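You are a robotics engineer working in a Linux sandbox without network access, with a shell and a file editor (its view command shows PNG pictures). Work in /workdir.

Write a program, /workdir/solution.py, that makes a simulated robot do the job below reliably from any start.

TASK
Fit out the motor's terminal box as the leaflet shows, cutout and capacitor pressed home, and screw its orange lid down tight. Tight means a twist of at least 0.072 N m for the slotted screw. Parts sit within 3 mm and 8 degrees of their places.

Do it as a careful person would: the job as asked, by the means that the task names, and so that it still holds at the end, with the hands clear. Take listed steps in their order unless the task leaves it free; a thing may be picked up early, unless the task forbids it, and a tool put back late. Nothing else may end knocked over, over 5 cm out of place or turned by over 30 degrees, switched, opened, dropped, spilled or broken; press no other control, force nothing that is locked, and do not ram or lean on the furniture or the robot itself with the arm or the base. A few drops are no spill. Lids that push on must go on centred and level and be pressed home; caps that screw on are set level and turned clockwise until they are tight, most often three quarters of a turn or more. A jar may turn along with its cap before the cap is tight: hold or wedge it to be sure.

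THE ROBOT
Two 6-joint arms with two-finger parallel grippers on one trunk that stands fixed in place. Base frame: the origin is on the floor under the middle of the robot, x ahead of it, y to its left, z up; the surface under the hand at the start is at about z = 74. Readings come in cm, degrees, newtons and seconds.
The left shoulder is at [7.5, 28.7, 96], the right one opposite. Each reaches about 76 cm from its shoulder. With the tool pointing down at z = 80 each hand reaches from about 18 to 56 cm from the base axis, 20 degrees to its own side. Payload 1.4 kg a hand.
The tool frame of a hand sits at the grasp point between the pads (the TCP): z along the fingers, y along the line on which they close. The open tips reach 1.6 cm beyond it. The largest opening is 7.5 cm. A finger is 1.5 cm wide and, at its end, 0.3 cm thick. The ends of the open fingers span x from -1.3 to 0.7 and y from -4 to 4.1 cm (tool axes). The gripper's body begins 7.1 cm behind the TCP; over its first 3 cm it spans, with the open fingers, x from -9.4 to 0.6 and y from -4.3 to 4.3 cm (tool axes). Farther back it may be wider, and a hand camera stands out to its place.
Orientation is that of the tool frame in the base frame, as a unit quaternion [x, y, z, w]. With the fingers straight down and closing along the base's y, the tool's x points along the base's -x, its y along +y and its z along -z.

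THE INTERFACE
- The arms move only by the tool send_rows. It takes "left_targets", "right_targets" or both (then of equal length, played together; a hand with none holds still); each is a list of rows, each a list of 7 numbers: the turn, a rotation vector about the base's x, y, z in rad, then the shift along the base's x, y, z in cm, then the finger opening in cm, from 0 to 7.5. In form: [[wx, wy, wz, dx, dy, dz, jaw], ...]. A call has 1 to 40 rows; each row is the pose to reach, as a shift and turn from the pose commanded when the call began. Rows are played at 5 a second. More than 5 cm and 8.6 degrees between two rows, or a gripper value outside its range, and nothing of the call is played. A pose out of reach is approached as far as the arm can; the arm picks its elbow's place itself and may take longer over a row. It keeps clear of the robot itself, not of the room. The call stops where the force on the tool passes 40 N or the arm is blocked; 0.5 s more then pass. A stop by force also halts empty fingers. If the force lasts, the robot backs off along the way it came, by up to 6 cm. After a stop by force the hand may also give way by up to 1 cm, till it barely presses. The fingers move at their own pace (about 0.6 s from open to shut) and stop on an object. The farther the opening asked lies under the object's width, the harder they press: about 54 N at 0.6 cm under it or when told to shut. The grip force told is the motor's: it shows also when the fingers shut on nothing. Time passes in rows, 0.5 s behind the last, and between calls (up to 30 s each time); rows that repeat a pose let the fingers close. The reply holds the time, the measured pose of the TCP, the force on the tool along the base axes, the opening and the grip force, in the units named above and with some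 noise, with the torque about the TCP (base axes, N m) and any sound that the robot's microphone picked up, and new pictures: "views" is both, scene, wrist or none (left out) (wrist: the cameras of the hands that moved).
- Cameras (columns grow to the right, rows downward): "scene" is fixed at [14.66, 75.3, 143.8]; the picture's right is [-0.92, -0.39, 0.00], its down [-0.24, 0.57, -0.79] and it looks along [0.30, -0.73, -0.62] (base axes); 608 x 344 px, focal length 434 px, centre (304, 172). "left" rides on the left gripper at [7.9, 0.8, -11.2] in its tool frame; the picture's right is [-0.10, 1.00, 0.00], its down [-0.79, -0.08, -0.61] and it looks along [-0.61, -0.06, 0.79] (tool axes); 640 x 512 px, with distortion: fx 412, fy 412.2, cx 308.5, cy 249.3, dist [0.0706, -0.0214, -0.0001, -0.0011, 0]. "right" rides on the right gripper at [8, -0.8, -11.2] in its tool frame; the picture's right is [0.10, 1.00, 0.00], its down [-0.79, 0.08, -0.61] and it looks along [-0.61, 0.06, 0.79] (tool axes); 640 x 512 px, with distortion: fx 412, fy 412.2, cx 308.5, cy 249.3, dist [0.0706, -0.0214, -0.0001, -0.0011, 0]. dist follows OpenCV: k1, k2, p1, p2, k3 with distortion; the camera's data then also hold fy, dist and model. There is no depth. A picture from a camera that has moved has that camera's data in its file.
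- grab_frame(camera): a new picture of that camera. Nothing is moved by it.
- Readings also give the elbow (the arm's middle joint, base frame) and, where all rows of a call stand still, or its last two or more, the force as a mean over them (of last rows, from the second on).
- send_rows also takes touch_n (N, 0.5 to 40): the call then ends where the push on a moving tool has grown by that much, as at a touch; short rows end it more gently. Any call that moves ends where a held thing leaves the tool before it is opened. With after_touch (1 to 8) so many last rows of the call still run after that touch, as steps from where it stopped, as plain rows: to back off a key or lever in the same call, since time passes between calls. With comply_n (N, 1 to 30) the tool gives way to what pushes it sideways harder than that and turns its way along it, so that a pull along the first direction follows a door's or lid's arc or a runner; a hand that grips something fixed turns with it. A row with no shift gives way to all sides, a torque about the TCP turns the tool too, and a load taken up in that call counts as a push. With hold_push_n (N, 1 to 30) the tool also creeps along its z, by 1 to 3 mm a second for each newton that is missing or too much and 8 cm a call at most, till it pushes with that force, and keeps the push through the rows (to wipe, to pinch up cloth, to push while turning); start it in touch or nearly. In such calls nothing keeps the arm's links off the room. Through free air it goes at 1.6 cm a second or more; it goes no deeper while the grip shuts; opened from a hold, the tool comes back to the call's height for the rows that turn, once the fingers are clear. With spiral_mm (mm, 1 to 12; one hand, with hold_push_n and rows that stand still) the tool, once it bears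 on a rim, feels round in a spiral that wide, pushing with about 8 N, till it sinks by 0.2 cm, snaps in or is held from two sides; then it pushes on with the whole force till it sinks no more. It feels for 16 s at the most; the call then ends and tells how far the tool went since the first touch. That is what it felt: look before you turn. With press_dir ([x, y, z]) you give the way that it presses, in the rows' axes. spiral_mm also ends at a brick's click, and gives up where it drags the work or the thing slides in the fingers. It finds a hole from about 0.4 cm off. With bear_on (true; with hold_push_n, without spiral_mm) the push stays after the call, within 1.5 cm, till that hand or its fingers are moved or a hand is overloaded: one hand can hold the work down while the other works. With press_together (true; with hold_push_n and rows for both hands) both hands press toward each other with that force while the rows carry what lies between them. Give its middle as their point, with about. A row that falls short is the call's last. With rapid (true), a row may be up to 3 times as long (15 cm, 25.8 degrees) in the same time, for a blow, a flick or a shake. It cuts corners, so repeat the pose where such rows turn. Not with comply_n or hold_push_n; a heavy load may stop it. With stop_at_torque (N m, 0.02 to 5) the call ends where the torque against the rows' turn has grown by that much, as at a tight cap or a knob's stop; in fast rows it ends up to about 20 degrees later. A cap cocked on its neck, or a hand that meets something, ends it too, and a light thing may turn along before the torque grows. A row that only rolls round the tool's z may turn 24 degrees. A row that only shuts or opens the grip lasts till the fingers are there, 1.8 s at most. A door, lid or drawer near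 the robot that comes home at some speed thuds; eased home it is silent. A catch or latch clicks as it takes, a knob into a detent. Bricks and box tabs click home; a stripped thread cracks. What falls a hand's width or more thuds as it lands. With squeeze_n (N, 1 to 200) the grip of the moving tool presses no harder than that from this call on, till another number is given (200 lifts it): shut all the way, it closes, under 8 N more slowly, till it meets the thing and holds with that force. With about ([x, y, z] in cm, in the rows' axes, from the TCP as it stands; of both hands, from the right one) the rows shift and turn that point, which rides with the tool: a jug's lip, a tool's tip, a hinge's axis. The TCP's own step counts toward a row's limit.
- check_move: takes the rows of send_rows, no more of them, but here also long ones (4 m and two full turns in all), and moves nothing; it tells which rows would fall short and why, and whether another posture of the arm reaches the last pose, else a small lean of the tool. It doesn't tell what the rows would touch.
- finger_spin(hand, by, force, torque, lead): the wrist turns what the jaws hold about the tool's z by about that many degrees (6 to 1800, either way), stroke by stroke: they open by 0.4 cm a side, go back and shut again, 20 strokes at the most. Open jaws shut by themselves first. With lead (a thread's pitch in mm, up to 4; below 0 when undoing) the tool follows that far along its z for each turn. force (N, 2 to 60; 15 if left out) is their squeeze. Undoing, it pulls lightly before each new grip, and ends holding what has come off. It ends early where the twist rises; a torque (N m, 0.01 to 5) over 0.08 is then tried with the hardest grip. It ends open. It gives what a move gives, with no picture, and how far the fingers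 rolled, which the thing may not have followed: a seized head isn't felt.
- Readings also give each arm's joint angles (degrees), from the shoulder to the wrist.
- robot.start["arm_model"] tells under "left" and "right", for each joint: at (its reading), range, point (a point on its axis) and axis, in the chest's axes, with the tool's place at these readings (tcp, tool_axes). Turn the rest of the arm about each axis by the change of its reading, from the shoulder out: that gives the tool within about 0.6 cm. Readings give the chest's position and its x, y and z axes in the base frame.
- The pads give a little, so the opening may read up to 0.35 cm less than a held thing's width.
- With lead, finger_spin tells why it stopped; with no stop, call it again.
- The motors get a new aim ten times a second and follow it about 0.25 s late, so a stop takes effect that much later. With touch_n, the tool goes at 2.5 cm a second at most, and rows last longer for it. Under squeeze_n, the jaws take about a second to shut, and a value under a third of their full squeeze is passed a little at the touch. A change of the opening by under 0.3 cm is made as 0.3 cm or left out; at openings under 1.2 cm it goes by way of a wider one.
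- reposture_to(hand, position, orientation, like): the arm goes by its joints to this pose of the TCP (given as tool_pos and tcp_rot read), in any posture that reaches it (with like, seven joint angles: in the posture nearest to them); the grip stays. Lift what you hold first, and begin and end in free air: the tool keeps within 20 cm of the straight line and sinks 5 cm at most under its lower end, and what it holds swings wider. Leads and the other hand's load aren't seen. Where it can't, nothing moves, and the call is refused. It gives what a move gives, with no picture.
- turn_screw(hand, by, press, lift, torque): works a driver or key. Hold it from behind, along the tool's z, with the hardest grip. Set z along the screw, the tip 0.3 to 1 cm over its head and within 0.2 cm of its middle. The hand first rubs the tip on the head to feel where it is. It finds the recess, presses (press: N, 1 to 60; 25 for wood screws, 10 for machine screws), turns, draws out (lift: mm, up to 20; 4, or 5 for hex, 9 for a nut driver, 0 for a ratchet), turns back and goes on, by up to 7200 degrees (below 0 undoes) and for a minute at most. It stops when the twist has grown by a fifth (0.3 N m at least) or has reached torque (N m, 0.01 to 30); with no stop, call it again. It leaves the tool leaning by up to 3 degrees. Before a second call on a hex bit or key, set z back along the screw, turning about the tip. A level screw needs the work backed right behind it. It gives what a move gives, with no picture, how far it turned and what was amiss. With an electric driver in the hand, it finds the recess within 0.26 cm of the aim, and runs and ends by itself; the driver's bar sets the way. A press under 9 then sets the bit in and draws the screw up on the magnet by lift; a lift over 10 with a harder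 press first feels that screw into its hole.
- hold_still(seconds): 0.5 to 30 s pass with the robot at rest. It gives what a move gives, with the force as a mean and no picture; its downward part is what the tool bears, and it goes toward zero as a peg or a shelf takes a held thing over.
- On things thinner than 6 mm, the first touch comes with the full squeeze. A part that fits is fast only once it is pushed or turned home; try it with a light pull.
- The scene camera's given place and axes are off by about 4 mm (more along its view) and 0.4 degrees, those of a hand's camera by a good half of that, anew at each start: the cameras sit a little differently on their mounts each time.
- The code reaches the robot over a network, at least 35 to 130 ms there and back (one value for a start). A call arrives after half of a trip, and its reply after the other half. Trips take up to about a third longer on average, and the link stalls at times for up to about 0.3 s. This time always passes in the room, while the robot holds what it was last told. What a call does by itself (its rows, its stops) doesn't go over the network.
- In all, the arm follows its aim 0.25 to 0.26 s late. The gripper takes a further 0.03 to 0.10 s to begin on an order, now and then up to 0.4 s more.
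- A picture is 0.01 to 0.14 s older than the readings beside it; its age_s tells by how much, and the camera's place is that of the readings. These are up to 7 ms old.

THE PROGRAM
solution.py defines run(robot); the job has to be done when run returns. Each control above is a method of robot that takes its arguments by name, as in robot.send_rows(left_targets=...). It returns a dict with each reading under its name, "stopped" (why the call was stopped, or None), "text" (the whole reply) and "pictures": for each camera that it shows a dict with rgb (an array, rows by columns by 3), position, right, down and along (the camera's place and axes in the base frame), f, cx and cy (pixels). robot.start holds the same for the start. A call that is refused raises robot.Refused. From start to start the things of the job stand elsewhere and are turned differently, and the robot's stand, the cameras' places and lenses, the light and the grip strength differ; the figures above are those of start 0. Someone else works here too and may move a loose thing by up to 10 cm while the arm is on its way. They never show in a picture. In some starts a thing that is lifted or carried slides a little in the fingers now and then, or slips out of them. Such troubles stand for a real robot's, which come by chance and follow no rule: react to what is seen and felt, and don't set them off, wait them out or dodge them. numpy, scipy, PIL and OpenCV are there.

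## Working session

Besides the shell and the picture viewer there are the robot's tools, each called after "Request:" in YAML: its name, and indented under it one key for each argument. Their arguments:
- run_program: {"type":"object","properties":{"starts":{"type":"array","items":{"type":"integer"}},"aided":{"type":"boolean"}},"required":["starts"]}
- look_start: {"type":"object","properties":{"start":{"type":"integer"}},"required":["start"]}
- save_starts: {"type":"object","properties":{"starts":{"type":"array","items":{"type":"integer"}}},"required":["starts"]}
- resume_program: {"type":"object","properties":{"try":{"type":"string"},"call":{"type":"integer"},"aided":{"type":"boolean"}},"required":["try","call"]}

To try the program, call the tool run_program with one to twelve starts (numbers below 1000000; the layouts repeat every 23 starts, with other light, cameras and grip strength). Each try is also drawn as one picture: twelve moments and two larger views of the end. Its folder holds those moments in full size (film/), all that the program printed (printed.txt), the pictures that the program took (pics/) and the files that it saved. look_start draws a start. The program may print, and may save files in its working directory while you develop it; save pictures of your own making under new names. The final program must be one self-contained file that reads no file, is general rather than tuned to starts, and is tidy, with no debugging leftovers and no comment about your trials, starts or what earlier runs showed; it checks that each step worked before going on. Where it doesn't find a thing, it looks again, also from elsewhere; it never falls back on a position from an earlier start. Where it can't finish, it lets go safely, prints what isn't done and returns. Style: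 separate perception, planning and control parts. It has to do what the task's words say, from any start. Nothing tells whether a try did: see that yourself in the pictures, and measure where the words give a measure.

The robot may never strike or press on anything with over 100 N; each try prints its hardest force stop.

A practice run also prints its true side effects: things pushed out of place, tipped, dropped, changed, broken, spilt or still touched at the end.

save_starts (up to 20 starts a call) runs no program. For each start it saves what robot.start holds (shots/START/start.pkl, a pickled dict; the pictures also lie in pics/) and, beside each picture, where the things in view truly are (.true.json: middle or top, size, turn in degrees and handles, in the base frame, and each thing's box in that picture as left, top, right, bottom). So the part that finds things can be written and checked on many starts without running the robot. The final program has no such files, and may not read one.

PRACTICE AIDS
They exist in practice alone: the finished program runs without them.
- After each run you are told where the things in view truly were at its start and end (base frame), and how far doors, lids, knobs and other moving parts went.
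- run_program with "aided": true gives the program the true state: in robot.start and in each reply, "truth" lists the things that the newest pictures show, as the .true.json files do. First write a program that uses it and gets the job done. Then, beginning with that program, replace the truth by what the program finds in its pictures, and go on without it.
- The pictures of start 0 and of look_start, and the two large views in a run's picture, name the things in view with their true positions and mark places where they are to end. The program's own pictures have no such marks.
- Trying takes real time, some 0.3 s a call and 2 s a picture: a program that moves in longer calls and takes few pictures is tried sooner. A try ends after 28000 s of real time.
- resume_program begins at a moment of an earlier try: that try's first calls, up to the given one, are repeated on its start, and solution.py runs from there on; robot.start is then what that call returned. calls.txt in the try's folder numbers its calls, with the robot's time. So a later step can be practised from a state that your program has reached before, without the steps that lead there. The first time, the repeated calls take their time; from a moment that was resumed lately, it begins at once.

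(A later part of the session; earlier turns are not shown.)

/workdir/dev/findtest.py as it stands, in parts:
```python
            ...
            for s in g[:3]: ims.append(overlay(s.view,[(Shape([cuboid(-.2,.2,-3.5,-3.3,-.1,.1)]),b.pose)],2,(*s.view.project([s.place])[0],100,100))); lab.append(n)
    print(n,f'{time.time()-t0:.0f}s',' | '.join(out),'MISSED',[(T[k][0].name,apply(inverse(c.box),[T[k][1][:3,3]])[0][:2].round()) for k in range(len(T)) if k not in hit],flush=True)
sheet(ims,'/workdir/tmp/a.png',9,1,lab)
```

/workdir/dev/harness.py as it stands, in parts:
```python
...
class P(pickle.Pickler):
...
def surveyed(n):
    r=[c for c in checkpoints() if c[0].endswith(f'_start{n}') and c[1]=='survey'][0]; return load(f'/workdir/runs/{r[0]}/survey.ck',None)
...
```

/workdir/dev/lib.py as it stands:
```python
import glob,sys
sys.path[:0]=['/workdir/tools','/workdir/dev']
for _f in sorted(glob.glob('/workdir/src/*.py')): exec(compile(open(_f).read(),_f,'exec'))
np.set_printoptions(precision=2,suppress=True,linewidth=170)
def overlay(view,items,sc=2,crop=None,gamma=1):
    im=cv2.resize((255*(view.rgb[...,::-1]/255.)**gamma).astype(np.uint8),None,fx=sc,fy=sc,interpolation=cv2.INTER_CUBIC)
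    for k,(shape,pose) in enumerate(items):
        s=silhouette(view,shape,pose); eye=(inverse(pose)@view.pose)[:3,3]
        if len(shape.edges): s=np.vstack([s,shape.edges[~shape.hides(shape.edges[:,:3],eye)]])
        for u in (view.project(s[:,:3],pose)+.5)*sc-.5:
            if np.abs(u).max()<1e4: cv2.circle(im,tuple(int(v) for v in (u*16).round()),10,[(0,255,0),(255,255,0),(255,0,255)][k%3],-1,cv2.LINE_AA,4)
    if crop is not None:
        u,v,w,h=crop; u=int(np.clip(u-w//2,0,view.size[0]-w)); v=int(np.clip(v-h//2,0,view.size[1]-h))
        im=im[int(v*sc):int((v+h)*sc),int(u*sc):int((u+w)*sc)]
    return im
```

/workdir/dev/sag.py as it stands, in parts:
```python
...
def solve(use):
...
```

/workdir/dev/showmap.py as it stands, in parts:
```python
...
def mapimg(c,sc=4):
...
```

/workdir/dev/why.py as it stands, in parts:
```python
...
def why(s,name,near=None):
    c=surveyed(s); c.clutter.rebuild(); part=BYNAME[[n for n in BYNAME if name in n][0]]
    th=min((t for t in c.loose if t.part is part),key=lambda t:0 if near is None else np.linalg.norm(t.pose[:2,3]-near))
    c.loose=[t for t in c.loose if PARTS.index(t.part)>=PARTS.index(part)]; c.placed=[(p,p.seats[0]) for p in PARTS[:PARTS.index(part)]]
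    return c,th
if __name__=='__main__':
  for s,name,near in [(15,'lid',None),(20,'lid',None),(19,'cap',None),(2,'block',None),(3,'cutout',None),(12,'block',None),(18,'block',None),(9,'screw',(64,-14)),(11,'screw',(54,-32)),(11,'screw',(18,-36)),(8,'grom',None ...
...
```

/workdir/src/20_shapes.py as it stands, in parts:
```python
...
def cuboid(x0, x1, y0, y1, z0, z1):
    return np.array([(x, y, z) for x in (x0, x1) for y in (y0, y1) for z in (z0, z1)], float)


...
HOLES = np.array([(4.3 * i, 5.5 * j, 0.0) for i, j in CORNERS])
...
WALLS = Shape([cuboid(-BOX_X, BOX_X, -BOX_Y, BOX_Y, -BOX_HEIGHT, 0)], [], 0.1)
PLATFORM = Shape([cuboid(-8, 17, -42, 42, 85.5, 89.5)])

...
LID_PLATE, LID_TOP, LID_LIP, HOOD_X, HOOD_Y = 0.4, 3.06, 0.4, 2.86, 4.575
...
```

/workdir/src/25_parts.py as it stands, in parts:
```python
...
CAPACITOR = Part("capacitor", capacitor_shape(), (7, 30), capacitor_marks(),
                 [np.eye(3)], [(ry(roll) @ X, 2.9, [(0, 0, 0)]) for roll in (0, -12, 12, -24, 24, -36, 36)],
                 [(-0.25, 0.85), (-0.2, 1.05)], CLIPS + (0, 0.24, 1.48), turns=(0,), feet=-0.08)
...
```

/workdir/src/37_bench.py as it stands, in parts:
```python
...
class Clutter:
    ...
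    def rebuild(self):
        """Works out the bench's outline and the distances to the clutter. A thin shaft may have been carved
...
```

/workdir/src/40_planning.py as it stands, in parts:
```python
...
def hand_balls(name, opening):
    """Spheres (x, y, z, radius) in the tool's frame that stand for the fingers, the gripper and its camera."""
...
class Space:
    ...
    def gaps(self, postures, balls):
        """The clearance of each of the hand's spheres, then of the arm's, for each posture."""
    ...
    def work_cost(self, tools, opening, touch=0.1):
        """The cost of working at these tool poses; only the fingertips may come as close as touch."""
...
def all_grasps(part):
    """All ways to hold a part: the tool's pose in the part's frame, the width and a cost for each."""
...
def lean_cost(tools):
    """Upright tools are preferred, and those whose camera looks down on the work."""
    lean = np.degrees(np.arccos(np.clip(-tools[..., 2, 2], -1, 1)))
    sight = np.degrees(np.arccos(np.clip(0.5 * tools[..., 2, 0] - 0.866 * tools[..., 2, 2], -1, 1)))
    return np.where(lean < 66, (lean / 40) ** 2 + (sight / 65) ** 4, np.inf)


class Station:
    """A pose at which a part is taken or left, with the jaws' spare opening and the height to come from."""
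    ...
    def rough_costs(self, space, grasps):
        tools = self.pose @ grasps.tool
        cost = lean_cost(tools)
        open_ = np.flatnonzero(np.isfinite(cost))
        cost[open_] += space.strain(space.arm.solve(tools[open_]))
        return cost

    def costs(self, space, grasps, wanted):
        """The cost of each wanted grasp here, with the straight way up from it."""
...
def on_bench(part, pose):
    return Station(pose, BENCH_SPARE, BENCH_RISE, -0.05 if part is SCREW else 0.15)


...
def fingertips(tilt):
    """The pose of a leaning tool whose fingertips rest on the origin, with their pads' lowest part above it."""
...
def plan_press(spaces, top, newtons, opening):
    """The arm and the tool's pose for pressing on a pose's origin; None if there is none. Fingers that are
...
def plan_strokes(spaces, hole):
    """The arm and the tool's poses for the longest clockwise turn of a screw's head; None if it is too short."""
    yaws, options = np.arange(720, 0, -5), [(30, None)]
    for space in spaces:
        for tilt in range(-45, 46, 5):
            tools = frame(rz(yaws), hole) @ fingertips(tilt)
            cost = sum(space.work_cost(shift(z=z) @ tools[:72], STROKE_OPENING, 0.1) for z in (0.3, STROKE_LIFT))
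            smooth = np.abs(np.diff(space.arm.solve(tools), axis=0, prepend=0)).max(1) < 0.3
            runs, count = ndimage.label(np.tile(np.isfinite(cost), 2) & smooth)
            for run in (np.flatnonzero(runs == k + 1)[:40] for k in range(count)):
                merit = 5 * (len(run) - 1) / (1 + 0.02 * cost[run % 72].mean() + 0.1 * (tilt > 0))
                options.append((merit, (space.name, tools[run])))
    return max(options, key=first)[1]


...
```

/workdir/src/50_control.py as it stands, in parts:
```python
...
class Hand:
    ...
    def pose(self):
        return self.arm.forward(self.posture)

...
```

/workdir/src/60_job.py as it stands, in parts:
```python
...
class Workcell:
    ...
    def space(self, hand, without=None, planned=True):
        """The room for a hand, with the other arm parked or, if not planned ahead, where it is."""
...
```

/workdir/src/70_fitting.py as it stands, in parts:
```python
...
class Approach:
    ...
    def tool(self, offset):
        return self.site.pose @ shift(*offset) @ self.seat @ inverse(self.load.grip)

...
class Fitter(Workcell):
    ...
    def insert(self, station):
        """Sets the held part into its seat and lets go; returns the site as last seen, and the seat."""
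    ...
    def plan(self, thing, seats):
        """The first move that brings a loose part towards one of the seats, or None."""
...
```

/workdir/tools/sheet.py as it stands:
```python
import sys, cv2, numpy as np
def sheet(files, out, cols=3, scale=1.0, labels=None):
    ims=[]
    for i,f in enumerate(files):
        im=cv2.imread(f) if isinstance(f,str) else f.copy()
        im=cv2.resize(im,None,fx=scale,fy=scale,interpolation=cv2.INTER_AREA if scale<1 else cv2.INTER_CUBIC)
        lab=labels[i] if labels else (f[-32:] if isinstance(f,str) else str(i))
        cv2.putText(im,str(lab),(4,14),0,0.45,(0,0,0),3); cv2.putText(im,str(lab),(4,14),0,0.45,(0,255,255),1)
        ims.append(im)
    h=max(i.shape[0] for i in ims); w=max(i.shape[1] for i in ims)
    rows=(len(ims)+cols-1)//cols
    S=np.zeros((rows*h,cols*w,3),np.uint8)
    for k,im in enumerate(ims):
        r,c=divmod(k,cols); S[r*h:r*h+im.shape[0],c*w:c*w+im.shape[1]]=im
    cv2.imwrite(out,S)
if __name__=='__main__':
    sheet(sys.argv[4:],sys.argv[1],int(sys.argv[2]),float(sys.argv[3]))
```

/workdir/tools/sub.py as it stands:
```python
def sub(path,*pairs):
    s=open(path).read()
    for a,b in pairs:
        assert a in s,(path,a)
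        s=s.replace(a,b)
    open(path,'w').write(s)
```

```bash
cd /workdir; cat src/37_bench.py
```

```text
# ======================================================================================
# Perception: the bench's wood, what stands on it, and which part lies where.
# ======================================================================================

TALLEST = 27
LEAFLET_WIDTH, LEAFLET_SLOPE = 42, 1.9


def hues(image):
    """How warm, how green and how bright each pixel is."""
    red, green, blue = np.moveaxis(image, -1, 0)
    total = red + blue + 4
    return np.stack([(red - blue) / total, (2 * green - red - blue) / total, (red + green + blue) / 3 + 1], -1)


def wood_colour(views, box):
    """The bench's warmth and greenness in these pictures, taken from a ring around the motor."""
    ring = np.vstack([circle(*box[:2, 3], TABLE_Z, radius, 90)[:, :3] for radius in (11, 15, 19)])
    seen = [hues(view.lookup(view.image, view.project(ring[in_sight(view, view.pose, ring, box)]))) for view in views]
    return np.median(np.vstack(seen), 0)[:2]


def ramp(values, low, high):
    return np.clip((values - low) / (high - low), 0, 1).astype(np.float32)


def convex_outline(mask, share):
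    """The convex hull of those pieces of a mask that have at least this share of the largest one's size."""
    _, labels, stats, _ = cv2.connectedComponentsWithStats(mask.astype(np.uint8))
    sizes = stats[:, cv2.CC_STAT_AREA] * (np.arange(len(stats)) > 0)
    hull = np.zeros(mask.shape, np.uint8)
    if sizes.max() > 0:
        fill_hull(hull, np.argwhere((sizes >= share * sizes.max())[labels])[:, ::-1])
    return hull > 0


class Tones:
    """A picture against the wood around each pixel: its warmth, its light, the wood itself and all grey things."""

    def __init__(self, view):
        warm, green, light = np.moveaxis(hues(view.image), -1, 0)
        warm = warm / view.wood[0]
        alike = (np.abs(green - view.wood[1]) < 0.04) & (warm > 0.55) & (warm < 1.25) & ~view.blind
        typical = alike & (np.abs(warm - 1) < 0.12)
        level = np.median(light[typical]) if typical.sum() > 500 else np.median(light)
        weight = grown(alike & (light < 2.2 * level) & (light > 0.3 * level), -2).astype(np.float32)

        def blurred(image):
            small = cv2.resize(image.astype(np.float32), None, fx=0.125, fy=0.125, interpolation=cv2.INTER_AREA)
            return cv2.resize(cv2.GaussianBlur(small, (0, 0), 2.5), image.shape[::-1])

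        share = blurred(weight) + 0.01
        self.warm = (warm * share / (blurred(weight * warm) + 0.01)).astype(np.float32)
        self.light = (light * share / (blurred(weight * light) + 0.01 * level)).astype(np.float32)
        seam = 2 * int(0.08 * view.focal[0] / max(view.pose[2, 3] - TABLE_Z, 10) + 0.6) + 1
        seamless = cv2.morphologyEx(self.light, cv2.MORPH_CLOSE, np.ones((seam, seam)))
        self.grey = np.maximum(ramp(self.warm, 0.9, 0.5) * ramp(self.warm, -1.6, -1.0), ramp(seamless, 0.47, 0.27))
        wood = alike & (np.abs(self.warm - 1) < 0.22) & (self.light > 0.4) & (self.light < 1.6)
        self.wood = cv2.medianBlur(wood.astype(np.uint8), 5) > 0
        self.beyond = ~grown(convex_outline(self.wood, 0.15), -2)


@functools.lru_cache(maxsize=6)
def tones(view):
    return Tones(view)


class Clutter:
    """A map of the bench: where bare wood was seen, and how high unknown things may stand everywhere else."""

    def __init__(self, box, radius=62):
        self.steps = np.stack(np.meshgrid(*[np.arange(-radius, radius + 1)] * 2, 0, indexing="ij"), -1)[:, :, 0]
        self.pose, self.extent = shift(*box[:2, 3], TABLE_Z), np.array([radius, radius, TALLEST])
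        self.cells = apply(self.pose, self.steps)
        self.free = np.zeros((TALLEST, *self.cells.shape[:2]), bool)
        self.bare, self.known = self.free[0].copy(), self.free[0].copy()
        self.leaflet, self.slack = None, 0.0
        self.explain(MOTOR, box, 3)
        self.explain(PLATFORM, np.eye(4), 1)

    def carve(self, view):
        """Marks the places as free beyond which the picture shows wood."""
        inner = cv2.distanceTransform(np.pad(tones(view).wood, 1).astype(np.uint8), cv2.DIST_L2, 3)[1:-1, 1:-1]
        for level, free in enumerate(self.free):
            wanted = ~free & ~self.bare
            local = apply(inverse(view.pose), self.cells[wanted] + level * Z)
            pixels, depth = view.lens(local), local[:, 2]
            room = view.lookup(inner, pixels) * view.inside(pixels) * depth / view.focal[0]
            free[wanted] = (room > 0.25 + 0.012 * depth) & (depth > 3) & (depth < 75)
            self.bare = self.free[0].copy()

    def explain(self, shape, pose, margin=2):
        """Takes a thing that is known by itself off the map."""
        mask = np.zeros(self.bare.shape, np.uint8)
        fill_hull(mask, (apply(pose, shape.points) - self.cells[0, 0])[:, 1::-1])
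        self.known |= grown(mask, margin)

    def find_leaflet(self):
        """The pose of the leaflet's straight foot, which has bare wood before it and none behind; or None."""
        empty = (grown(grown(self.bare, 1), -1) | self.known | ~self.top).astype(np.float32)
        kernel = np.repeat(np.r_[[0.5] * 2, [-1.0] * 6][:, None], LEAFLET_WIDTH - 3, 1) / (LEAFLET_WIDTH - 3)
        middle, options = len(empty) // 2, [(0.5, None)]
        for turn in rz(heading(self.pose[:2, 3]) + np.arange(-60, 60, 1.5)):
            turned = ndimage.map_coordinates(empty, np.moveaxis(self.steps @ turn.T + middle, -1, 0)[:2], order=1, cval=1)
            score = cv2.filter2D(turned, -1, kernel, anchor=(kernel.shape[1] // 2, 2))
            _, merit, _, (aside, back) = cv2.minMaxLoc(score[middle + 8 : middle + 40, middle - 30 : middle + 30])
            options.append((merit, self.pose @ frame(turn) @ shift(back + 8, aside - 30)))
        return max(options, key=first)[1]

    def rebuild(self):
        """Works out the bench's outline and the distances to the clutter. A thin shaft may have been carved
        away, so whatever is not low counts up to where a long stretch was seen to be free."""
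        self.top = convex_outline(grown(grown(self.bare, -1), 1), 1.0)
        stretches = np.array([self.free[level : level + 8].all(0) for level in range(TALLEST - 8)])
        low, high = (np.where(free.any(0), free.argmax(0), TALLEST) for free in (self.free, stretches))
        height = np.where(grown(self.top, -1) & ~self.known, np.where(low > 5, high, low), 0)
        tall = grown(grown(height > 13, -1), 2)
        height = np.where(tall, TALLEST, np.where(height > 1, np.clip(np.where(height > 13, low, height) - 2, 2, 11), 0))
        self.leaflet = self.find_leaflet() if self.leaflet is None else self.leaflet
        if self.leaflet is not None:
            back, aside, _ = np.moveaxis(apply(inverse(self.leaflet), self.cells), -1, 0)
            card, beside = np.clip(LEAFLET_SLOPE * (back + 1.5), 2, TALLEST), np.abs(aside) - LEAFLET_WIDTH / 2
            height = np.where((back > -2) & (beside < 3), np.minimum(height, card), height)
            height = np.where((back > 0) & (back < 20) & (beside < 0), card, height)
        self.field = ndimage.distance_transform_edt(np.arange(TALLEST + 12) >= height[..., None]).astype(np.float32)

    def distance(self, points):
        return ndimage.map_coordinates(self.field, (points - self.cells[0, 0]).T, order=1, mode="nearest") + self.slack

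    def cell(self, places):
        return tuple(np.clip(np.round(places - self.cells[0, 0])[..., :2], 0, len(self.bare) - 1).astype(int).T)

    def on_top(self, place):
        return grown(self.top, 2)[self.cell(place)]

    def bare_around(self, places, radius):
        return grown(grown(grown(self.bare, 1), -1) | (self.known & self.top), -radius)[self.cell(places)]


class Spot:
    """A patch in one picture that might be a part: its place on the bench and its area in square cm."""

    def __init__(self, view, place, area, clearness):
        self.view, self.place, self.area, self.clearness = view, place, area, clearness


def off_bench(view, box):
    """The pixels that show the hand, the motor or what is beyond the bench."""
    ahead = apply(inverse(view.pose), [box[:3, 3] - 7 * Z])[0, 2] > 0
    return view.blind | tones(view).beyond | (view.paint(MOTOR, box, 4) & ahead)


def find_spots(view, box):
    """The grey or orange patches of a picture that have wood around them."""
    tone, hidden, spots = tones(view), off_bench(view, box), []
    for region, level, areas in ((tone.grey, 0.6, (0.25, 30)), (redness(view), 1.5, (35, 260))):
        count, labels, stats, centres = cv2.connectedComponentsWithStats(((region > 0.5) & ~hidden).astype(np.uint8))
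        places = view.on_level(centres, TABLE_Z + level)
        distances = np.linalg.norm(places - view.pose[:3, 3], axis=1)
        depths = np.maximum(apply(inverse(view.pose), places)[:, 2], 1)
        area = stats[:, cv2.CC_STAT_AREA] * depths**3 / distances / view.focal.prod()
        for label in np.flatnonzero((area > areas[0]) & (area < areas[1]) & (distances < 65)):
            width = int(0.5 * view.focal[0] / distances[label]) + 1
            patch = np.pad(labels == label, 2 * width)
            ring = grown(patch, 2 * width) & ~grown(patch, width)
            seen = np.pad(~hidden, 2 * width)[ring]
            wood = np.pad(tone.wood & ~hidden, 2 * width)[ring]
            if label and seen.mean() > 0.3 and wood.sum() > 0.5 * seen.sum():
                spots.append(Spot(view, places[label], area[label], wood.mean() * wood.sum() / seen.sum() * 30 / (15 + distances[label])))
    return spots


def group_spots(spots):
    """Lists of the spots that show one and the same thing, the clearest first."""
    groups = []
    for spot in sorted(spots, key=lambda s: -s.clearness):
        apart = [np.linalg.norm((g[0].place - spot.place)[:2]) - 0.45 * np.sqrt(g[0].area) for g in groups]
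        apart = [a + 9 * ((g[0].area > 32) != (spot.area > 32)) for a, g in zip(apart, groups)]
        if apart and min(apart) < 1.1:
            groups[int(np.argmin(apart))].append(spot)
        else:
            groups.append([spot])
    return groups


def marks_score(view, part, pose):
    """How well the picture's colours agree with the part's white, black and brass faces, from -1 to 1."""
    if not part.marks:
        return 0.6
    points, normals, colours = (np.array(column) for column in zip(*part.marks))
    eye = (inverse(pose) @ view.pose)[:3, 3]
    facing = np.sum(unit(eye - points) * normals, 1)
    pixels = view.project(points, pose)
    weight = np.clip(2.5 * facing - 0.8, 0, 1) * view.sees(pixels)
    around = pixels[:, None] + np.vstack([np.zeros(2), CORNERS]) * 0.1 * view.focal[0] / np.linalg.norm(eye)
    light = ramp(sample(tones(view).light, around).max(1), 0.75, 1.15)
    warm = ramp(sample(tones(view).warm, around).max(1), 0.45, 0.8)
    agree = np.select([colours == "black", colours == "brass"], [1 - light, light * warm], light * (1 - warm))
    return np.sum(weight * (2 * agree - 1)) / (weight.sum() + 0.5)


def part_region(view, part):
    return redness(view) if part is LID else tones(view).grey


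def rough_matches(view, part, poses, reach, hidden):
    """A score for each pose of a resting part, and the pose moved by up to reach cm to where it matches best."""
    vote = np.where(hidden, 0, 2 * part_region(view, part) - 1).astype(np.float32)
    pixels = int(reach * view.focal[0] / np.linalg.norm(poses[0][:3, 3] - view.pose[:3, 3])) + 1
    matches = [cover_score(view, part.shape, pose, vote, pixels) for pose in poses]
    return np.array([score + 0.25 * marks_score(view, part, pose) for score, pose in matches]), [m[1] for m in matches]


def refine_resting(view, part, pose, hidden):
    """The exact fit of a resting part from a rough pose."""
    prior = turned_belief(pose[:3, :3], (0.5, 0.5, 15), (1, 1, 0.2))
    fit = fit_shape(view, part.shape, pose, prior, (6, 4, 3), part_region(view, part), hidden)
    return fit_shape(view, part.shape, fit.pose, prior, (3, 2, 2), None, hidden, pose)


class Thing:
    """A part as it lies on the bench; the lead is that of its score over any other way to lie."""

    def __init__(self, part, rest, pose, score=1.0, lead=1.0):
        self.part, self.rest, self.score, self.lead = part, rest, score, lead
        self.pose = part.resting(rest, pose[:3, 3], heading((pose @ inverse(part.rests[rest]))[:3, 0]))

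    def shows_as(self, spot):
        near = np.linalg.norm((spot.place - self.pose[:3, 3])[:2]) < 1.6 + self.part.radius / 3
        return near and self.part.areas[0] < spot.area < self.part.areas[1]


def recognise(spots, part, box):
    """The part's best match to some spots of one thing, judged by all of them and fitted to the first."""
    ways = [(rest, yaw) for rest in range(len(part.rests)) for yaw in range(0, part.yaw_range(rest), 12)]
    scores, matches = np.array([-0.04 * (rest > 0) for rest, _ in ways]), []
    for spot in spots:
        place = spot.view.on_level(spot.view.project([spot.place]), part.rests[0][2, 3])[0]
        hidden = off_bench(spot.view, box)
        poses = [part.resting(rest, place, yaw) for rest, yaw in ways]
        score, moved = rough_matches(spot.view, part, poses, 0.3 + part.radius / 3, hidden)
        scores += spot.clearness * score / sum(s.clearness for s in spots)
        matches.append((moved, hidden))
    best = int(scores.argmax())
    rest, yaw = ways[best]
    rivals = [s for s, (r, y) in zip(scores, ways) if r != rest or abs(wrap(y - yaw, part.yaw_range(r))) > 40]
    fit = refine_resting(spots[0].view, part, matches[0][0][best], matches[0][1])
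    return Thing(part, rest, fit.pose, scores[best], scores[best] - max(rivals))


def assign(groups, wanted, box):
    """The things that these groups of spots most likely are, as many of the wanted parts as can be found."""
    groups = [group for group in groups if group[0].clearness > 0.17]
    merit, things = np.zeros((len(groups), len(wanted))), {}
    for row, group in enumerate(groups):
        support = min(1.0, 2 * sum(spot.clearness for spot in group)) ** 0.5
        for part in set(wanted):
            if part.areas[0] < group[0].area < part.areas[1]:
                things[row, part] = recognise(group[:4], part, box)
                merit[row, [w is part for w in wanted]] = max(support * things[row, part].score - 0.45, 0)
    return [things[row, wanted[k]] for row, k in zip(*linear_sum_assignment(-merit)) if merit[row, k] > 0]


def find_again(view, thing):
    """The exact pose of a thing in a close picture that should show it; None if it is not there."""
    part, prior = thing.part, turned_belief(thing.pose[:3, :3], (0.5, 0.5, 8), (0.6, 0.6, 0.4))
    starts = [best_shift(view, part.shape, thing.pose, 1.3), rough_matches(view, part, [thing.pose], 1.5, view.blind)[1][0]]
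    fits = [fit_shape(view, part.shape, start, prior, (6, 4, 3, 2, 2), anchor=thing.pose) for start in starts]
    fit = max(fits, key=lambda f: f.share)
    pose = Thing(thing.part, thing.rest, fit.pose).pose
    pose[2, 3] = fit.pose[2, 3]
    return pose if fit.share > 0.55 and angle_between(pose, thing.pose) < 15 else None


def find_at_fingertips(view, thing):
    """The pose of a thing on the bench in a picture taken with the fingertips resting on that; or None."""
    level = apply(view.tool, finger_shape(view.opening).points)[:, 2].min()
    start = thing.pose.copy()
    start[2, 3] = thing.part.rests[thing.rest][2, 3] + level - TABLE_Z
    moved = view.project(best_shift(view, thing.part.shape, start, 0.8)[None, :3, 3])
    start[:3, 3] = view.on_level(moved, start[2, 3])[0]
    fit = fit_shape(view, thing.part.shape, start, turned_belief(start[:3, :3], (0.3, 0.3, 4), (0.5, 0.5, 0.005)), (4, 3, 2, 2))
    return fit.pose if fit.share > 0.5 else None


def find_seated(view, part, pose, screens):
    """The pose of a part that should be at a pose, if the picture shows it there or close by; else None."""
    starts = [pose, best_shift(view, part.shape, pose, 0.8, screens)]
    fits = [fit_shape(view, part.shape, s, belief(4, 0.3), (5, 3, 2, 2), anchor=pose, screens=screens) for s in starts]
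    fit = max(fits, key=lambda f: f.share)
    return fit.pose if fit.share > 0.55 else None


def lid_on_box(view, lid):
    """The lid's pose in the box's frame, from a picture that shows a wall under it; None if it shows none."""
    prior, screens = belief(0.2, (0.1, 0.4, 0.05)), [(LID.shape, lid)]
    fits = [fit_shape(view, WALLS, lid @ shift(y=y), prior, (6, 4, 3, 2, 2), screens=screens) for y in (0, -0.4, 0.4)]
    fit = max(fits, key=lambda f: f.count)
    return inverse(fit.pose) @ lid if fit.share > 0.6 and fit.information[4, 4] > 0.05**-2 else None


def head_height(view, hole, screens):
    """How high a screw's head stands over its hole; None if the picture shows none."""
    prior = belief(0.3, (0.05, 0.05, 0.2))
    fits = [fit_shape(view, HEAD, hole @ shift(z=z), prior, (4, 3, 2, 2), screens=screens) for z in (0.0, 0.2, 0.4, 0.6)]
    fit = max(fits, key=lambda f: f.share)
    return (inverse(hole) @ fit.pose)[2, 3] if fit.share > 0.6 else None


def fit_held(view, part, grip, screens=()):
    """The fit of a part in the fingers. Where it no longer matches the known grip, it has slid or turned.
    Its size in the picture tells how far away it is, unless it is as small as a screw."""
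    along_sight = ry(heading((grip - inverse(view.tool) @ view.pose)[[2, 0], 3]))
    depth, pivot = (0.01, 2.0) if part is SCREW else (0.15, 0.5)
    prior = turned_belief(along_sight.T @ grip[:3, :3], (0.5, pivot, 0.5), (0.15, 0.04, depth))
    fits = [fit_shape(view, part.shape, view.tool @ grip, prior, (4, 3, 2, 2), screens=screens)]
    if fits[0].share < 0.8:
        prior = turned_belief(along_sight.T @ grip[:3, :3], (1.5, 8, 1.5), (0.3, 0.04, 2 * depth))
        slides = [(x, 0, z) for x in (-0.4, 0, 0.4) for z in ((0, 0.4, 0.8) if part is LID else (0,))]
        starts = [frame(pos=along_sight @ slide) @ grip for slide in slides]
        for start in starts + [frame(ry(turn) @ grip[:3, :3], grip[:3, 3]) for turn in (-15, 15)]:
            fits.append(fit_shape(view, part.shape, view.tool @ start, prior, (10, 7, 4, 3, 2, 2), screens=screens))
    return max(fits, key=lambda fit: fit.share + 0.1 * (fit is fits[0]))
```

```bash
cd /workdir; df -h . | tail -1; du -sh runs | tail -1; python - <<'E'
import sys; sys.path.insert(0,'tools')
from sub import sub
sub('src/20_shapes.py',("cuboid(-8, 17, -42, 42, 85.5, 89.5)","cuboid(-8, 16.3, -42, 42, 79.0, 86.8)"))
E
cat > dev/plantest.py <<'E'
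from harness import *
lean=lambda P:int(np.degrees(np.arccos(-P[2,2]))*(1 if P[2,0]>0 else -1))
def describe(th,mv):
    T=th.pose@mv.tool; s=f"{mv.hand[0]}{'' if mv.final else '*'}{lean(T)} c{mv.cost:.0f}"
    if mv.askew:
        y0=(th.pose@inverse(mv.grip))[:3,1]; s+=f' ASKEW tilt{np.degrees(np.arcsin(T[2,1])):.0f} yaw{wrap(heading(T[:3,1])-heading(y0)):.0f} o{mv.opening:.1f} z{apply(mv.grip,th.part.holds[0][2][:1])[0,2]:.2f}'
    return s
if __name__=='__main__':
  for s in eval(sys.argv[1]):
    c=surveyed(s); c.clutter.rebuild(); out=[]; t0=time.time(); H=[frame(pos=h+LID_PLATE*Z) for h in HOLES]; holes=list(H)
    for th in sorted(c.loose,key=lambda t:PARTS.index(t.part)):
        part=th.part; seats=[h@t for h in holes for t in SCREW.seats] if part is SCREW else part.seats; tag=part.name.split()[-1][:3]
        mv=c.plan(th,seats)
        if mv is None: out.append(tag+f':NONE{th.pose[:2,3].round()}')
        elif mv.askew or mv.cost>19: out.append(f"{tag}:"+describe(th,mv))
        c.loose.remove(th)
        if part is SCREW: holes.pop(0)
        else: c.placed.append((part,part.seats[0]))
        if part in (CUTOUT,CAPACITOR):
            opening, sunk = (1.4, 0.25) if part is CAPACITOR else (0.0, 0.0)
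            top = part.seats[0][:3, 3] + (part.high - sunk) * Z; pl=c.placed.pop()
            if plan_press([c.space(h) for h in c.usable], c.box @ shift(*top), HARDEST_PRESS, opening) is None: out.append(tag+':NOPRESS')
            c.placed.append(pl)
    st=[plan_strokes([c.space(h) for h in c.usable],(c.box@h)[:3,3]) for h in H]
    print(s,f'{time.time()-t0:.0f}s',' | '.join(out),'strokes',[p and f'{p[0][0]}{5*len(p[1])-5}/{lean(p[1][0])}' for p in st],flush=True)
E
cd dev; (OMP_NUM_THREADS=1 python plantest.py "range(0,23,2)" > /tmp/p0.txt 2>&1 &) ; OMP_NUM_THREADS=1 python plantest.py "range(1,23,2)" > /tmp/p1.txt 2>&1; sleep 20; cat /tmp/p0.txt /tmp/p1.txt | sort -n
```

```text
/dev/vda        252G  5.5G   76G   7% /
3.8G	runs
0 42s cut:l*5 c21 | cap:r*5 c25 strokes ['r140/-45', 'l175/-40', 'l45/-25', 'l45/-19']
1 23s  strokes ['r175/-45', 'l155/-45', 'r50/-45', 'l40/-45']
2 34s blo:l*12 c3 ASKEW tilt-11 yaw2 o2.8 z0.97 | scr:l*26 c3 ASKEW tilt-1 yaw-16 o2.1 z1.25 strokes ['l140/-40', 'l145/-45', 'l130/0', 'l130/0']
3 24s cap:l*-40 c8 ASKEW tilt9 yaw-28 o5.5 z0.85 strokes ['l135/-45', 'l165/-45', 'l75/-19', 'l75/-14']
4 26s cut:l*15 c2 ASKEW tilt-16 yaw-9 o3.2 z0.75 strokes ['r165/-40', 'l165/-45', 'r40/-45', 'l40/-45']
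5 25s cap:r*-45 c21 strokes ['r180/-45', 'r95/-45', 'r105/-4', 'r75/-19']
6 22s scr:r*30 c14 ASKEW tilt19 yaw32 o3.5 z1.37 strokes ['r170/-45', 'l155/-45', 'r45/-45', 'l40/-45']
7 27s  strokes ['l135/-45', 'l165/-45', 'l85/-14', 'l90/-14']
8 24s gro:NONE[60.  2.] | lid:r*27 c5 ASKEW tilt11 yaw-9 o7.5 z1.00 strokes ['r150/-45', 'l175/-40', 'r35/-45', 'l40/-45']
9 19s scr:r*-30 c11 ASKEW tilt11 yaw49 o2.7 z1.45 strokes ['r175/-45', 'l150/-45', 'r50/-45', 'l40/-45']
10 21s  strokes ['r165/-40', 'l165/-45', 'r40/-45', 'l40/-45']
11 30s scr:NONE[ 54. -32.] | scr:NONE[ 18. -36.] strokes ['r175/-45', 'r100/-45', 'r115/0', 'r115/-10']
12 22s blo:l*-20 c8 ASKEW tilt1 yaw-31 o4.2 z1.05 | scr:r*-18 c4 ASKEW tilt-18 yaw2 o2.1 z1.25 strokes ['r160/-45', 'l160/-45', 'r40/-45', 'l40/-45']
13 24s blo:l*-20 c5 ASKEW tilt4 yaw14 o5.0 z1.30 | scr:r*-13 c3 ASKEW tilt-13 yaw-1 o2.1 z1.25 strokes ['r160/-45', 'l170/-40', 'r40/-45', 'l40/-45']
14 44s scr:l*-36 c4 ASKEW tilt-2 yaw-14 o2.1 z1.25 strokes ['r180/-45', 'r105/-45', 'r115/0', 'r125/-4']
15 24s  strokes ['r160/-40', 'l165/-40', 'r40/-45', 'l40/-45']
16 27s  strokes ['r175/-40', 'r105/-45', 'r120/0', 'r135/0']
17 22s lid:r*20 c6 ASKEW tilt-14 yaw11 o7.5 z1.00 strokes ['r165/-40', 'l160/-45', 'r45/-45', 'l40/-45']
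19 13s cap:l*-10 c1 ASKEW tilt-3 yaw-1 o4.1 z0.85 | lid:r*27 c7 ASKEW tilt-12 yaw8 o7.5 z0.37 | scr:l*-34 c21 strokes ['r130/-45', 'l155/-45', None, None]
21 21s gro:r*-51 c8 ASKEW tilt36 yaw6 o3.2 z1.42 | scr:l*-16 c3 ASKEW tilt-8 yaw10 o2.1 z1.26 | scr:r*-19 c4 ASKEW tilt11 yaw-8 o2.1 z1.25 strokes ['r155/-45', 'l175/-40', 'r40/-45', 'l40/-45']
```

```bash
cd /workdir; sleep 30; tail -3 /tmp/p0.txt; cat dev/why.py dev/why2.py; cat dev/showmap.py
```

```text
14 44s scr:l*-36 c4 ASKEW tilt-2 yaw-14 o2.1 z1.25 strokes ['r180/-45', 'r105/-45', 'r115/0', 'r125/-4']
16 27s  strokes ['r175/-40', 'r105/-45', 'r120/0', 'r135/0']
18 32s blo:l*-3 c4 ASKEW tilt3 yaw30 o5.0 z1.05 strokes ['l145/-45', 'l160/-45', 'l125/-4', 'l125/-4']
from plantest import *
def why(s,name,near=None):
    c=surveyed(s); c.clutter.rebuild(); part=BYNAME[[n for n in BYNAME if name in n][0]]
    th=min((t for t in c.loose if t.part is part),key=lambda t:0 if near is None else np.linalg.norm(t.pose[:2,3]-near))
    c.loose=[t for t in c.loose if PARTS.index(t.part)>=PARTS.index(part)]; c.placed=[(p,p.seats[0]) for p in PARTS[:PARTS.index(part)]]
    return c,th
if __name__=='__main__':
  for s,name,near in [(15,'lid',None),(20,'lid',None),(19,'cap',None),(2,'block',None),(3,'cutout',None),(12,'block',None),(18,'block',None),(9,'screw',(64,-14)),(11,'screw',(54,-32)),(11,'screw',(18,-36)),(8,'grom',None)]:
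    c,th=why(s,name,near); part=th.part; sg=SEATINGS[part]; g=all_grasps(part); out=[]
    spare, touch = {LID: (1.2, 0.1), SCREW: (0.7, 0.0)}.get(part, (0.5, 0.1))
    seats=[frame(pos=h+LID_PLATE*Z)@t for h in HOLES for t in SCREW.seats[::3]] if part is SCREW else part.seats
    for slack in (0,1,30):
        c.clutter.slack=slack; sp=[c.space(h,th) for h in c.usable]
        take=[np.isfinite(on_bench(part,th.pose).costs(x,g,True)).sum() for x in sp]
        leave=[sum(np.isfinite(Station(c.box@shift(z=sg.release)@s_,spare,sg.above-sg.release,touch).costs(x,g,True)).sum() for s_ in seats) for x in sp]
        out.append(f'{list(map(int,take))}>{list(map(int,leave))}')
    c.clutter.slack=0
    print(s,name,th.pose[:2,3],th.rest,round(heading(th.pose[:3,0])),out,len(bench_stops(part,[0],sp[0],c.clutter,c.box))//12,[(t.part.name[-4:],round(np.linalg.norm((t.pose-th.pose)[:2,3]),1)) for t in c.loose if t is not th and np.linalg.norm((t.pose-th.pose)[:2,3])<t.part.radius+6])
from why import *
rng=np.random.default_rng(0)
for s,name,near in [(9,'screw',(64,-14)),(11,'screw',(54,-32)),(11,'screw',(18,-36)),(8,'grom',None),(6,'screw',(65,-5)),(21,'grom',None)]:
    c,th=why(s,name,near); R=Rotation.random(150000,random_state=1).as_matrix(); R=R[R[:,2,2]<-.1]
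    ctr=apply(th.pose,th.part.holds[0][2][:1])[0]; T=frame(R,ctr-R@(0,0,1.25)); w=1.0 if th.part is SCREW else 2.1
    low=apply(T,finger_shape(w).points)[...,2].min(1); T=T@frame(pos=np.outer(np.maximum(74-low,0)/T[:,2,2],Z))
    dep=apply(inverse(T),[ctr])[:,0,2]; T=T[dep<1.8]
    for h in c.hands.values():
        sp=c.space(h,th); q=h.arm.solve(T); ok=h.arm.room(q)>1; t=T[ok]; q=q[ok]
        if not len(q): continue
        b=hand_balls(h.name,w+1.2); b=b[b[:,2]<-1]; g=np.concatenate([sp.gaps(q[i:i+2000],b) for i in range(0,len(q),2000)]); cl=g.min(1)
        tilt=np.degrees(np.arcsin(np.abs(t[:,2,1]))); yaw=np.abs(wrap(heading(t[:,:3,1].T)-heading(th.pose[:3,1]),180))
        print(s,name,th.pose[:2,3].round(),h.name,len(q),'free',(cl>.5).sum())
        for lo,hi in((0,20),(20,35),(35,50),(50,70)):
            m=np.flatnonzero((tilt>=lo)&(tilt<hi))
            if len(m) and cl[m].max()>-1:
                k=m[cl[m].argmax()]; f=m[cl[m]>.5]; print(f'   tilt{tilt[k]:.0f} cl{cl[k]:.1f} ball{g[k].argmin()-len(b)} lean{lean(t[k])} yaw{yaw[k]:.0f} room{h.arm.room(q[k]):.0f} n{len(f)}',(yaw[f].min().round(),yaw[f].max().round()) if len(f) else '')
from harness import *
from sheet import sheet
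def mapimg(c,sc=4):
    K=c.clutter; H=(K.field==0).sum(2); im=np.zeros(H.shape+(3,),np.uint8); im[K.top]=(90,110,130); im[K.bare>0]=(150,190,210)
    im[H>0]=cv2.applyColorMap((H*9).astype(np.uint8),cv2.COLORMAP_JET)[H>0]; im[K.known]=im[K.known]//2+60
    im=cv2.resize(im[::-1,::-1],None,fx=sc,fy=sc,interpolation=cv2.INTER_NEAREST); n=len(H)
    px=lambda p:(int((n-.5-(p[1]-K.cells[0,0,1]))*sc),int((n-.5-(p[0]-K.cells[0,0,0]))*sc))
    for t in getattr(c,'truth',[]):
        r=cv2.boxPoints(((0,0),tuple(t['size'][:2]),t['yaw']))+t['centre'][:2]; cv2.polylines(im,[np.array([px(p) for p in r])],True,(255,255,255) if any(k in t['name'] for k in('leaflet','driver','motor')) else (0,0,0),1)
    for b in ARM_BASE.values(): cv2.circle(im,px(b),5,(0,255,0),-1)
    return im
if __name__=='__main__': sheet([mapimg(surveyed(s)) for s in eval(sys.argv[1])],'tmp/a.png',3)
```

```bash
cd /workdir; sleep 20; tail -3 /tmp/p0.txt; cd dev; python - <<'E'
from why import *
c=surveyed(19); c.clutter.rebuild()
print(c.box[:3,3],heading(c.box[:3,0]))
for h in c.usable: print(h.name,np.degrees(h.arm.offsets),h.arm.base)
c.loose=[]; c.placed=[(p,p.seats[0]) for p in PARTS[:5]]
for hole in HOLES[2:]:
  P=(c.box@frame(pos=hole+LID_PLATE*Z))[:3,3]; print(P)
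  for h in c.usable:
    sp=c.space(h)
    for tilt in range(-70,46,10):
        yaws=np.arange(-180,180,5); T=frame(rz(yaws),P)@fingertips(tilt)
        q=h.arm.solve(shift(z=.3)@T); r=np.minimum(h.arm.room(q),h.arm.room(h.arm.solve(shift(z=1.5)@T)))
        cost=sum(sp.work_cost(shift(z=z)@T,STROKE_OPENING,.1) for z in (.3,1.5))
        if (r>0).any(): print(' ',h.name,tilt,'reach',(r>0).sum()*5,(r>3).sum()*5,'free',yaws[np.isfinite(cost)])
E
```

```text
16 27s  strokes ['r175/-40', 'r105/-45', 'r120/0', 'r135/0']
18 32s blo:l*-3 c4 ASKEW tilt3 yaw30 o5.0 z1.05 strokes ['l145/-45', 'l160/-45', 'l125/-4', 'l125/-4']
20 33s gro:r*30 c4 ASKEW tilt5 yaw16 o3.3 z1.05 | lid:r*0 c20 strokes ['r155/-45', 'l170/-40', 'r40/-45', 'l40/-45']
[55.48  4.95 88.6 ] 0.202700232297327
left [ 0.82 -0.48 -0.35 -1.96 -0.44 -1.66] [ 4.85 29.35 96.  ]
right [-0.94 -0.6  -0.11  0.34  1.99 -0.52] [  6.   -29.92  95.85]
[59.8  -0.53 89.  ]
  left -70 reach 120 120 free []
  left -60 reach 110 110 free []
  left -50 reach 90 90 free []
  left -40 reach 35 30 free [-40 -35]
  right -70 reach 125 125 free [35 40 45 50 55 60 65 70 75 80 85 90]
  right -60 reach 115 115 free [35 40 45 50 55 60 65 70 75 80 85]
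  right -50 reach 100 95 free [40 45 50 55 60 65 70 75]
  right -40 reach 60 60 free [50 55]
[59.76 10.47 89.  ]
  left -70 reach 135 135 free [-75 -70 -65 -60 -55 -50 -45 -40 -35]
  left -60 reach 130 130 free [-80 -75 -70 -65 -60 -55 -50 -45 -40 -35]
  left -50 reach 120 120 free [-75 -70 -65 -60 -55 -50 -45 -40]
  left -40 reach 100 100 free [-65 -60 -55 -50]
  left -30 reach 35 25 free []
  left 30 reach 5 0 free []
  left 40 reach 15 10 free []
  right -70 reach 100 100 free []
  right -60 reach 80 80 free []
  right -50 reach 30 25 free []
```

```bash
cd /workdir; tail -2 /tmp/p0.txt; ps aux | grep plantest | head -3; cd dev; python - <<'E'
from why import *
for s in (19,11,0,4,22,5,2):
  c=surveyed(s); c.clutter.rebuild(); c.loose=[]; c.placed=[(p,p.seats[0]) for p in PARTS[:5]]
  g=all_grasps(SCREW); sg=SEATINGS[SCREW]; out=[]
  for hole in HOLES:
    o=[]
    for h in c.usable:
        sp=c.space(h); C=np.array([Station(c.box@shift(z=sg.release)@frame(pos=hole+LID_PLATE*Z)@t,.7,sg.above-sg.release,0).costs(sp,g,True) for t in SCREW.seats]).min(0)
        L=sorted({lean(t) for t in g.tool[np.isfinite(C)]})
        if L: o.append(f'{h.name[0]}{L[0]}..{L[-1]}({len(L)}) c{C.min():.1f}')
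    out.append(' '.join(o))
  print(s,' | '.join(out))
E
```

```text
20 33s gro:r*30 c4 ASKEW tilt5 yaw16 o3.3 z1.05 | lid:r*0 c20 strokes ['r155/-45', 'l170/-40', 'r40/-45', 'l40/-45']
22 29s scr:r*-20 c6 ASKEW tilt7 yaw33 o2.1 z1.25 strokes ['r185/-40', 'r115/-45', 'r120/0', 'r125/-4']
agent     8289  0.0  0.0   4320  2688 ?        S    08:45   0:00 grep plantest
19 l-65..65(18) c0.8 r-65..65(20) c0.6 | l-65..65(23) c0.3 r-65..60(9) c2.3 | r-65..60(7) c3.0 | l-65..-35(7) c2.4
11 r-65..65(27) c0.0 | r-65..65(27) c0.0 | r-65..65(27) c0.0 | r-65..50(24) c0.1
0 l-65..65(26) c0.1 r-65..65(21) c0.9 | l-65..65(27) c0.0 r-65..45(8) c2.3 | l-65..50(14) c1.3 r-65..65(8) c2.4 | l-65..30(16) c0.3
4 l-65..65(21) c0.3 r-65..65(26) c0.1 | l-65..65(27) c0.0 r-65..65(19) c1.0 | l-40..-35(2) c2.2 r-65..65(18) c0.8 | l-65..30(14) c0.4 r-40..-35(2) c3.3
22 l-65..-65(1) c8.2 r-65..65(27) c0.0 | l-65..-55(3) c5.9 r-65..65(27) c0.0 | r-65..65(27) c0.0 | r-65..50(24) c0.2
5 l-65..-60(2) c6.3 r-65..65(27) c0.0 | l-65..-55(3) c5.7 r-65..65(26) c0.1 | r-65..65(27) c0.0 | r-65..45(17) c0.7
2 l-65..65(27) c0.0 | l-65..65(27) c0.0 | l-65..65(27) c0.0 | l-65..65(27) c0.0
```

```bash
cd /workdir; python - <<'E'
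import sys; sys.path.insert(0,'tools')
from sub import sub
sub('src/40_planning.py',("for tilt in range(-45, 46, 5):\n            tools = frame(rz(yaws), hole)","for tilt in range(-70, 46, 5):\n            tools = frame(rz(yaws), hole)"),
("merit = 5 * (len(run) - 1) / (1 + 0.02 * cost[run % 72].mean() + 0.1 * (tilt > 0))","merit = 5 * (len(run) - 1) / (1 + 0.02 * cost[run % 72].mean() + 0.1 * (tilt > 0) + 0.03 * max(-45 - tilt, 0))"),
("options = np.arange(720, 0, -5), [(30, None)]","options = np.arange(720, 0, -5), [(10, None)]"))
E
cd dev; python - <<'E'
from why import *
c,th=why(19,'cap'); g=all_grasps(CAPACITOR); sg=SEATINGS[CAPACITOR]
print(th.pose[:3,3],heading(th.pose[:3,0]))
st=Station(c.box@shift(z=sg.release)@CAPACITOR.seats[0],.5,sg.above-sg.release,.1)
for h in c.usable:
    sp=c.space(h,th); C=st.costs(sp,g,True); print(h.name,np.isfinite(C).sum(),np.isfinite(st.rough_costs(sp,g)).sum(),np.isfinite(on_bench(CAPACITOR,th.pose).costs(sp,g,True)).sum())
    T=st.pose@g.tool; ok=np.flatnonzero(np.isfinite(lean_cost(T))); q=h.arm.solve(T[ok]); r=h.arm.room(q); r2=h.arm.room(h.arm.solve(shift(z=2.2)@T[ok]))
    b=hand_balls(h.name,3.4); G=sp.gaps(q,b)
    for k in np.argsort(-np.minimum(np.minimum(r,r2)/10,G.min(1)))[:6]: print('  ',lean(T[ok[k]]),'roll',np.degrees(np.arcsin(T[ok[k]][2,1])).round(),'room',r[k].round(),r2[k].round(),np.degrees(q[k]).round(),G[k].min().round(2),b[min(G[k].argmin(),len(b)-1)])
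E
```

```text
[52.49 31.55 75.45] 120.966507677214
left 0 180 40
   -24 roll 24.0 room 17.0 6.0 [-33.  60.  37.  63.  13. -59.] -0.02 [ 0.38 -1.91  0.55  0.21]
   -36 roll 36.0 room 47.0 43.0 [-35.  47.  67.  35.  20. -61.] -0.03 [ 0.38 -1.91  0.55  0.21]
   36 roll 36.0 room 40.0 36.0 [-36.  51.  60.  42.  25. -58.] -0.03 [-1.68 -1.95  0.    0.25]
   12 roll -12.0 room 6.0 6.0 [-21.  59.  37.  71.  -0. 111.] -0.04 [-0.83  1.87  1.    0.17]
   -55 roll 0.0 room 20.0 13.0 [-13.  62.  40.  60. -53. -67.] -0.07 [ 0.35 -1.95  0.    0.25]
   -24 roll 24.0 room 27.0 21.0 [-31.  55.  47.  55.   8. -61.] -0.07 [ 0.38 -1.91  0.55  0.21]
right 0 80 0
   -34 roll -24.0 room 25.0 18.0 [36. 57. 45. 45.  7. 57.] 0.04 [-0.83  1.87  1.    0.17]
   -41 roll -12.0 room 16.0 5.0 [30. 61. 36. 51. 29. 57.] 0.03 [0.35 1.95 0.   0.25]
   -37 roll -24.0 room 33.0 28.0 [35. 53. 53. 38. 12. 58.] 0.03 [0.35 1.95 0.   0.25]
   -41 roll -24.0 room 39.0 35.0 [33. 50. 59. 32. 17. 59.] 0.01 [0.35 1.95 0.   0.25]
   -41 roll -12.0 room 16.0 5.0 [30. 62. 36. 51. 29. 56.] -0.01 [0.35 1.95 0.   0.25]
   -45 roll -36.0 room 55.0 52.0 [37. 44. 75. 16.  6. 61.] -0.01 [0.35 1.95 0.   0.25]
```

```bash
cd /workdir; python - <<'E'
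import sys; sys.path.insert(0,'tools')
from sub import sub
sub('src/25_parts.py',("[np.eye(3)], [(ry(roll) @ X, 2.9, [(0, 0, 0)]) for roll in (0, -12, 12, -24, 24, -36, 36)],","[np.eye(3)], [(ry(roll) @ X, 2.9, [0 * Y, -0.4 * Y, 0.4 * Y]) for roll in (0, -12, 12, -24, 24, -36, 36)],"))
E
cd dev; python plantest.py "[19,0,5]"; python - <<'E'
from showmap import *
sheet([mapimg(surveyed(s)) for s in (8,11,7)],'../tmp/a.png',3)
E
```

```text
19 15s lid:r*17 c8 ASKEW tilt-14 yaw8 o6.9 z1.26 | scr:l*-34 c21 strokes ['r130/-45', 'l155/-45', 'r45/-59', 'l45/-54']
0 42s cut:l*5 c21 strokes ['r140/-45', 'l175/-40', 'l45/-25', 'l45/-19']
5 30s cap:r*-45 c20 strokes ['r180/-45', 'r95/-45', 'r105/-4', 'r75/-19']
```

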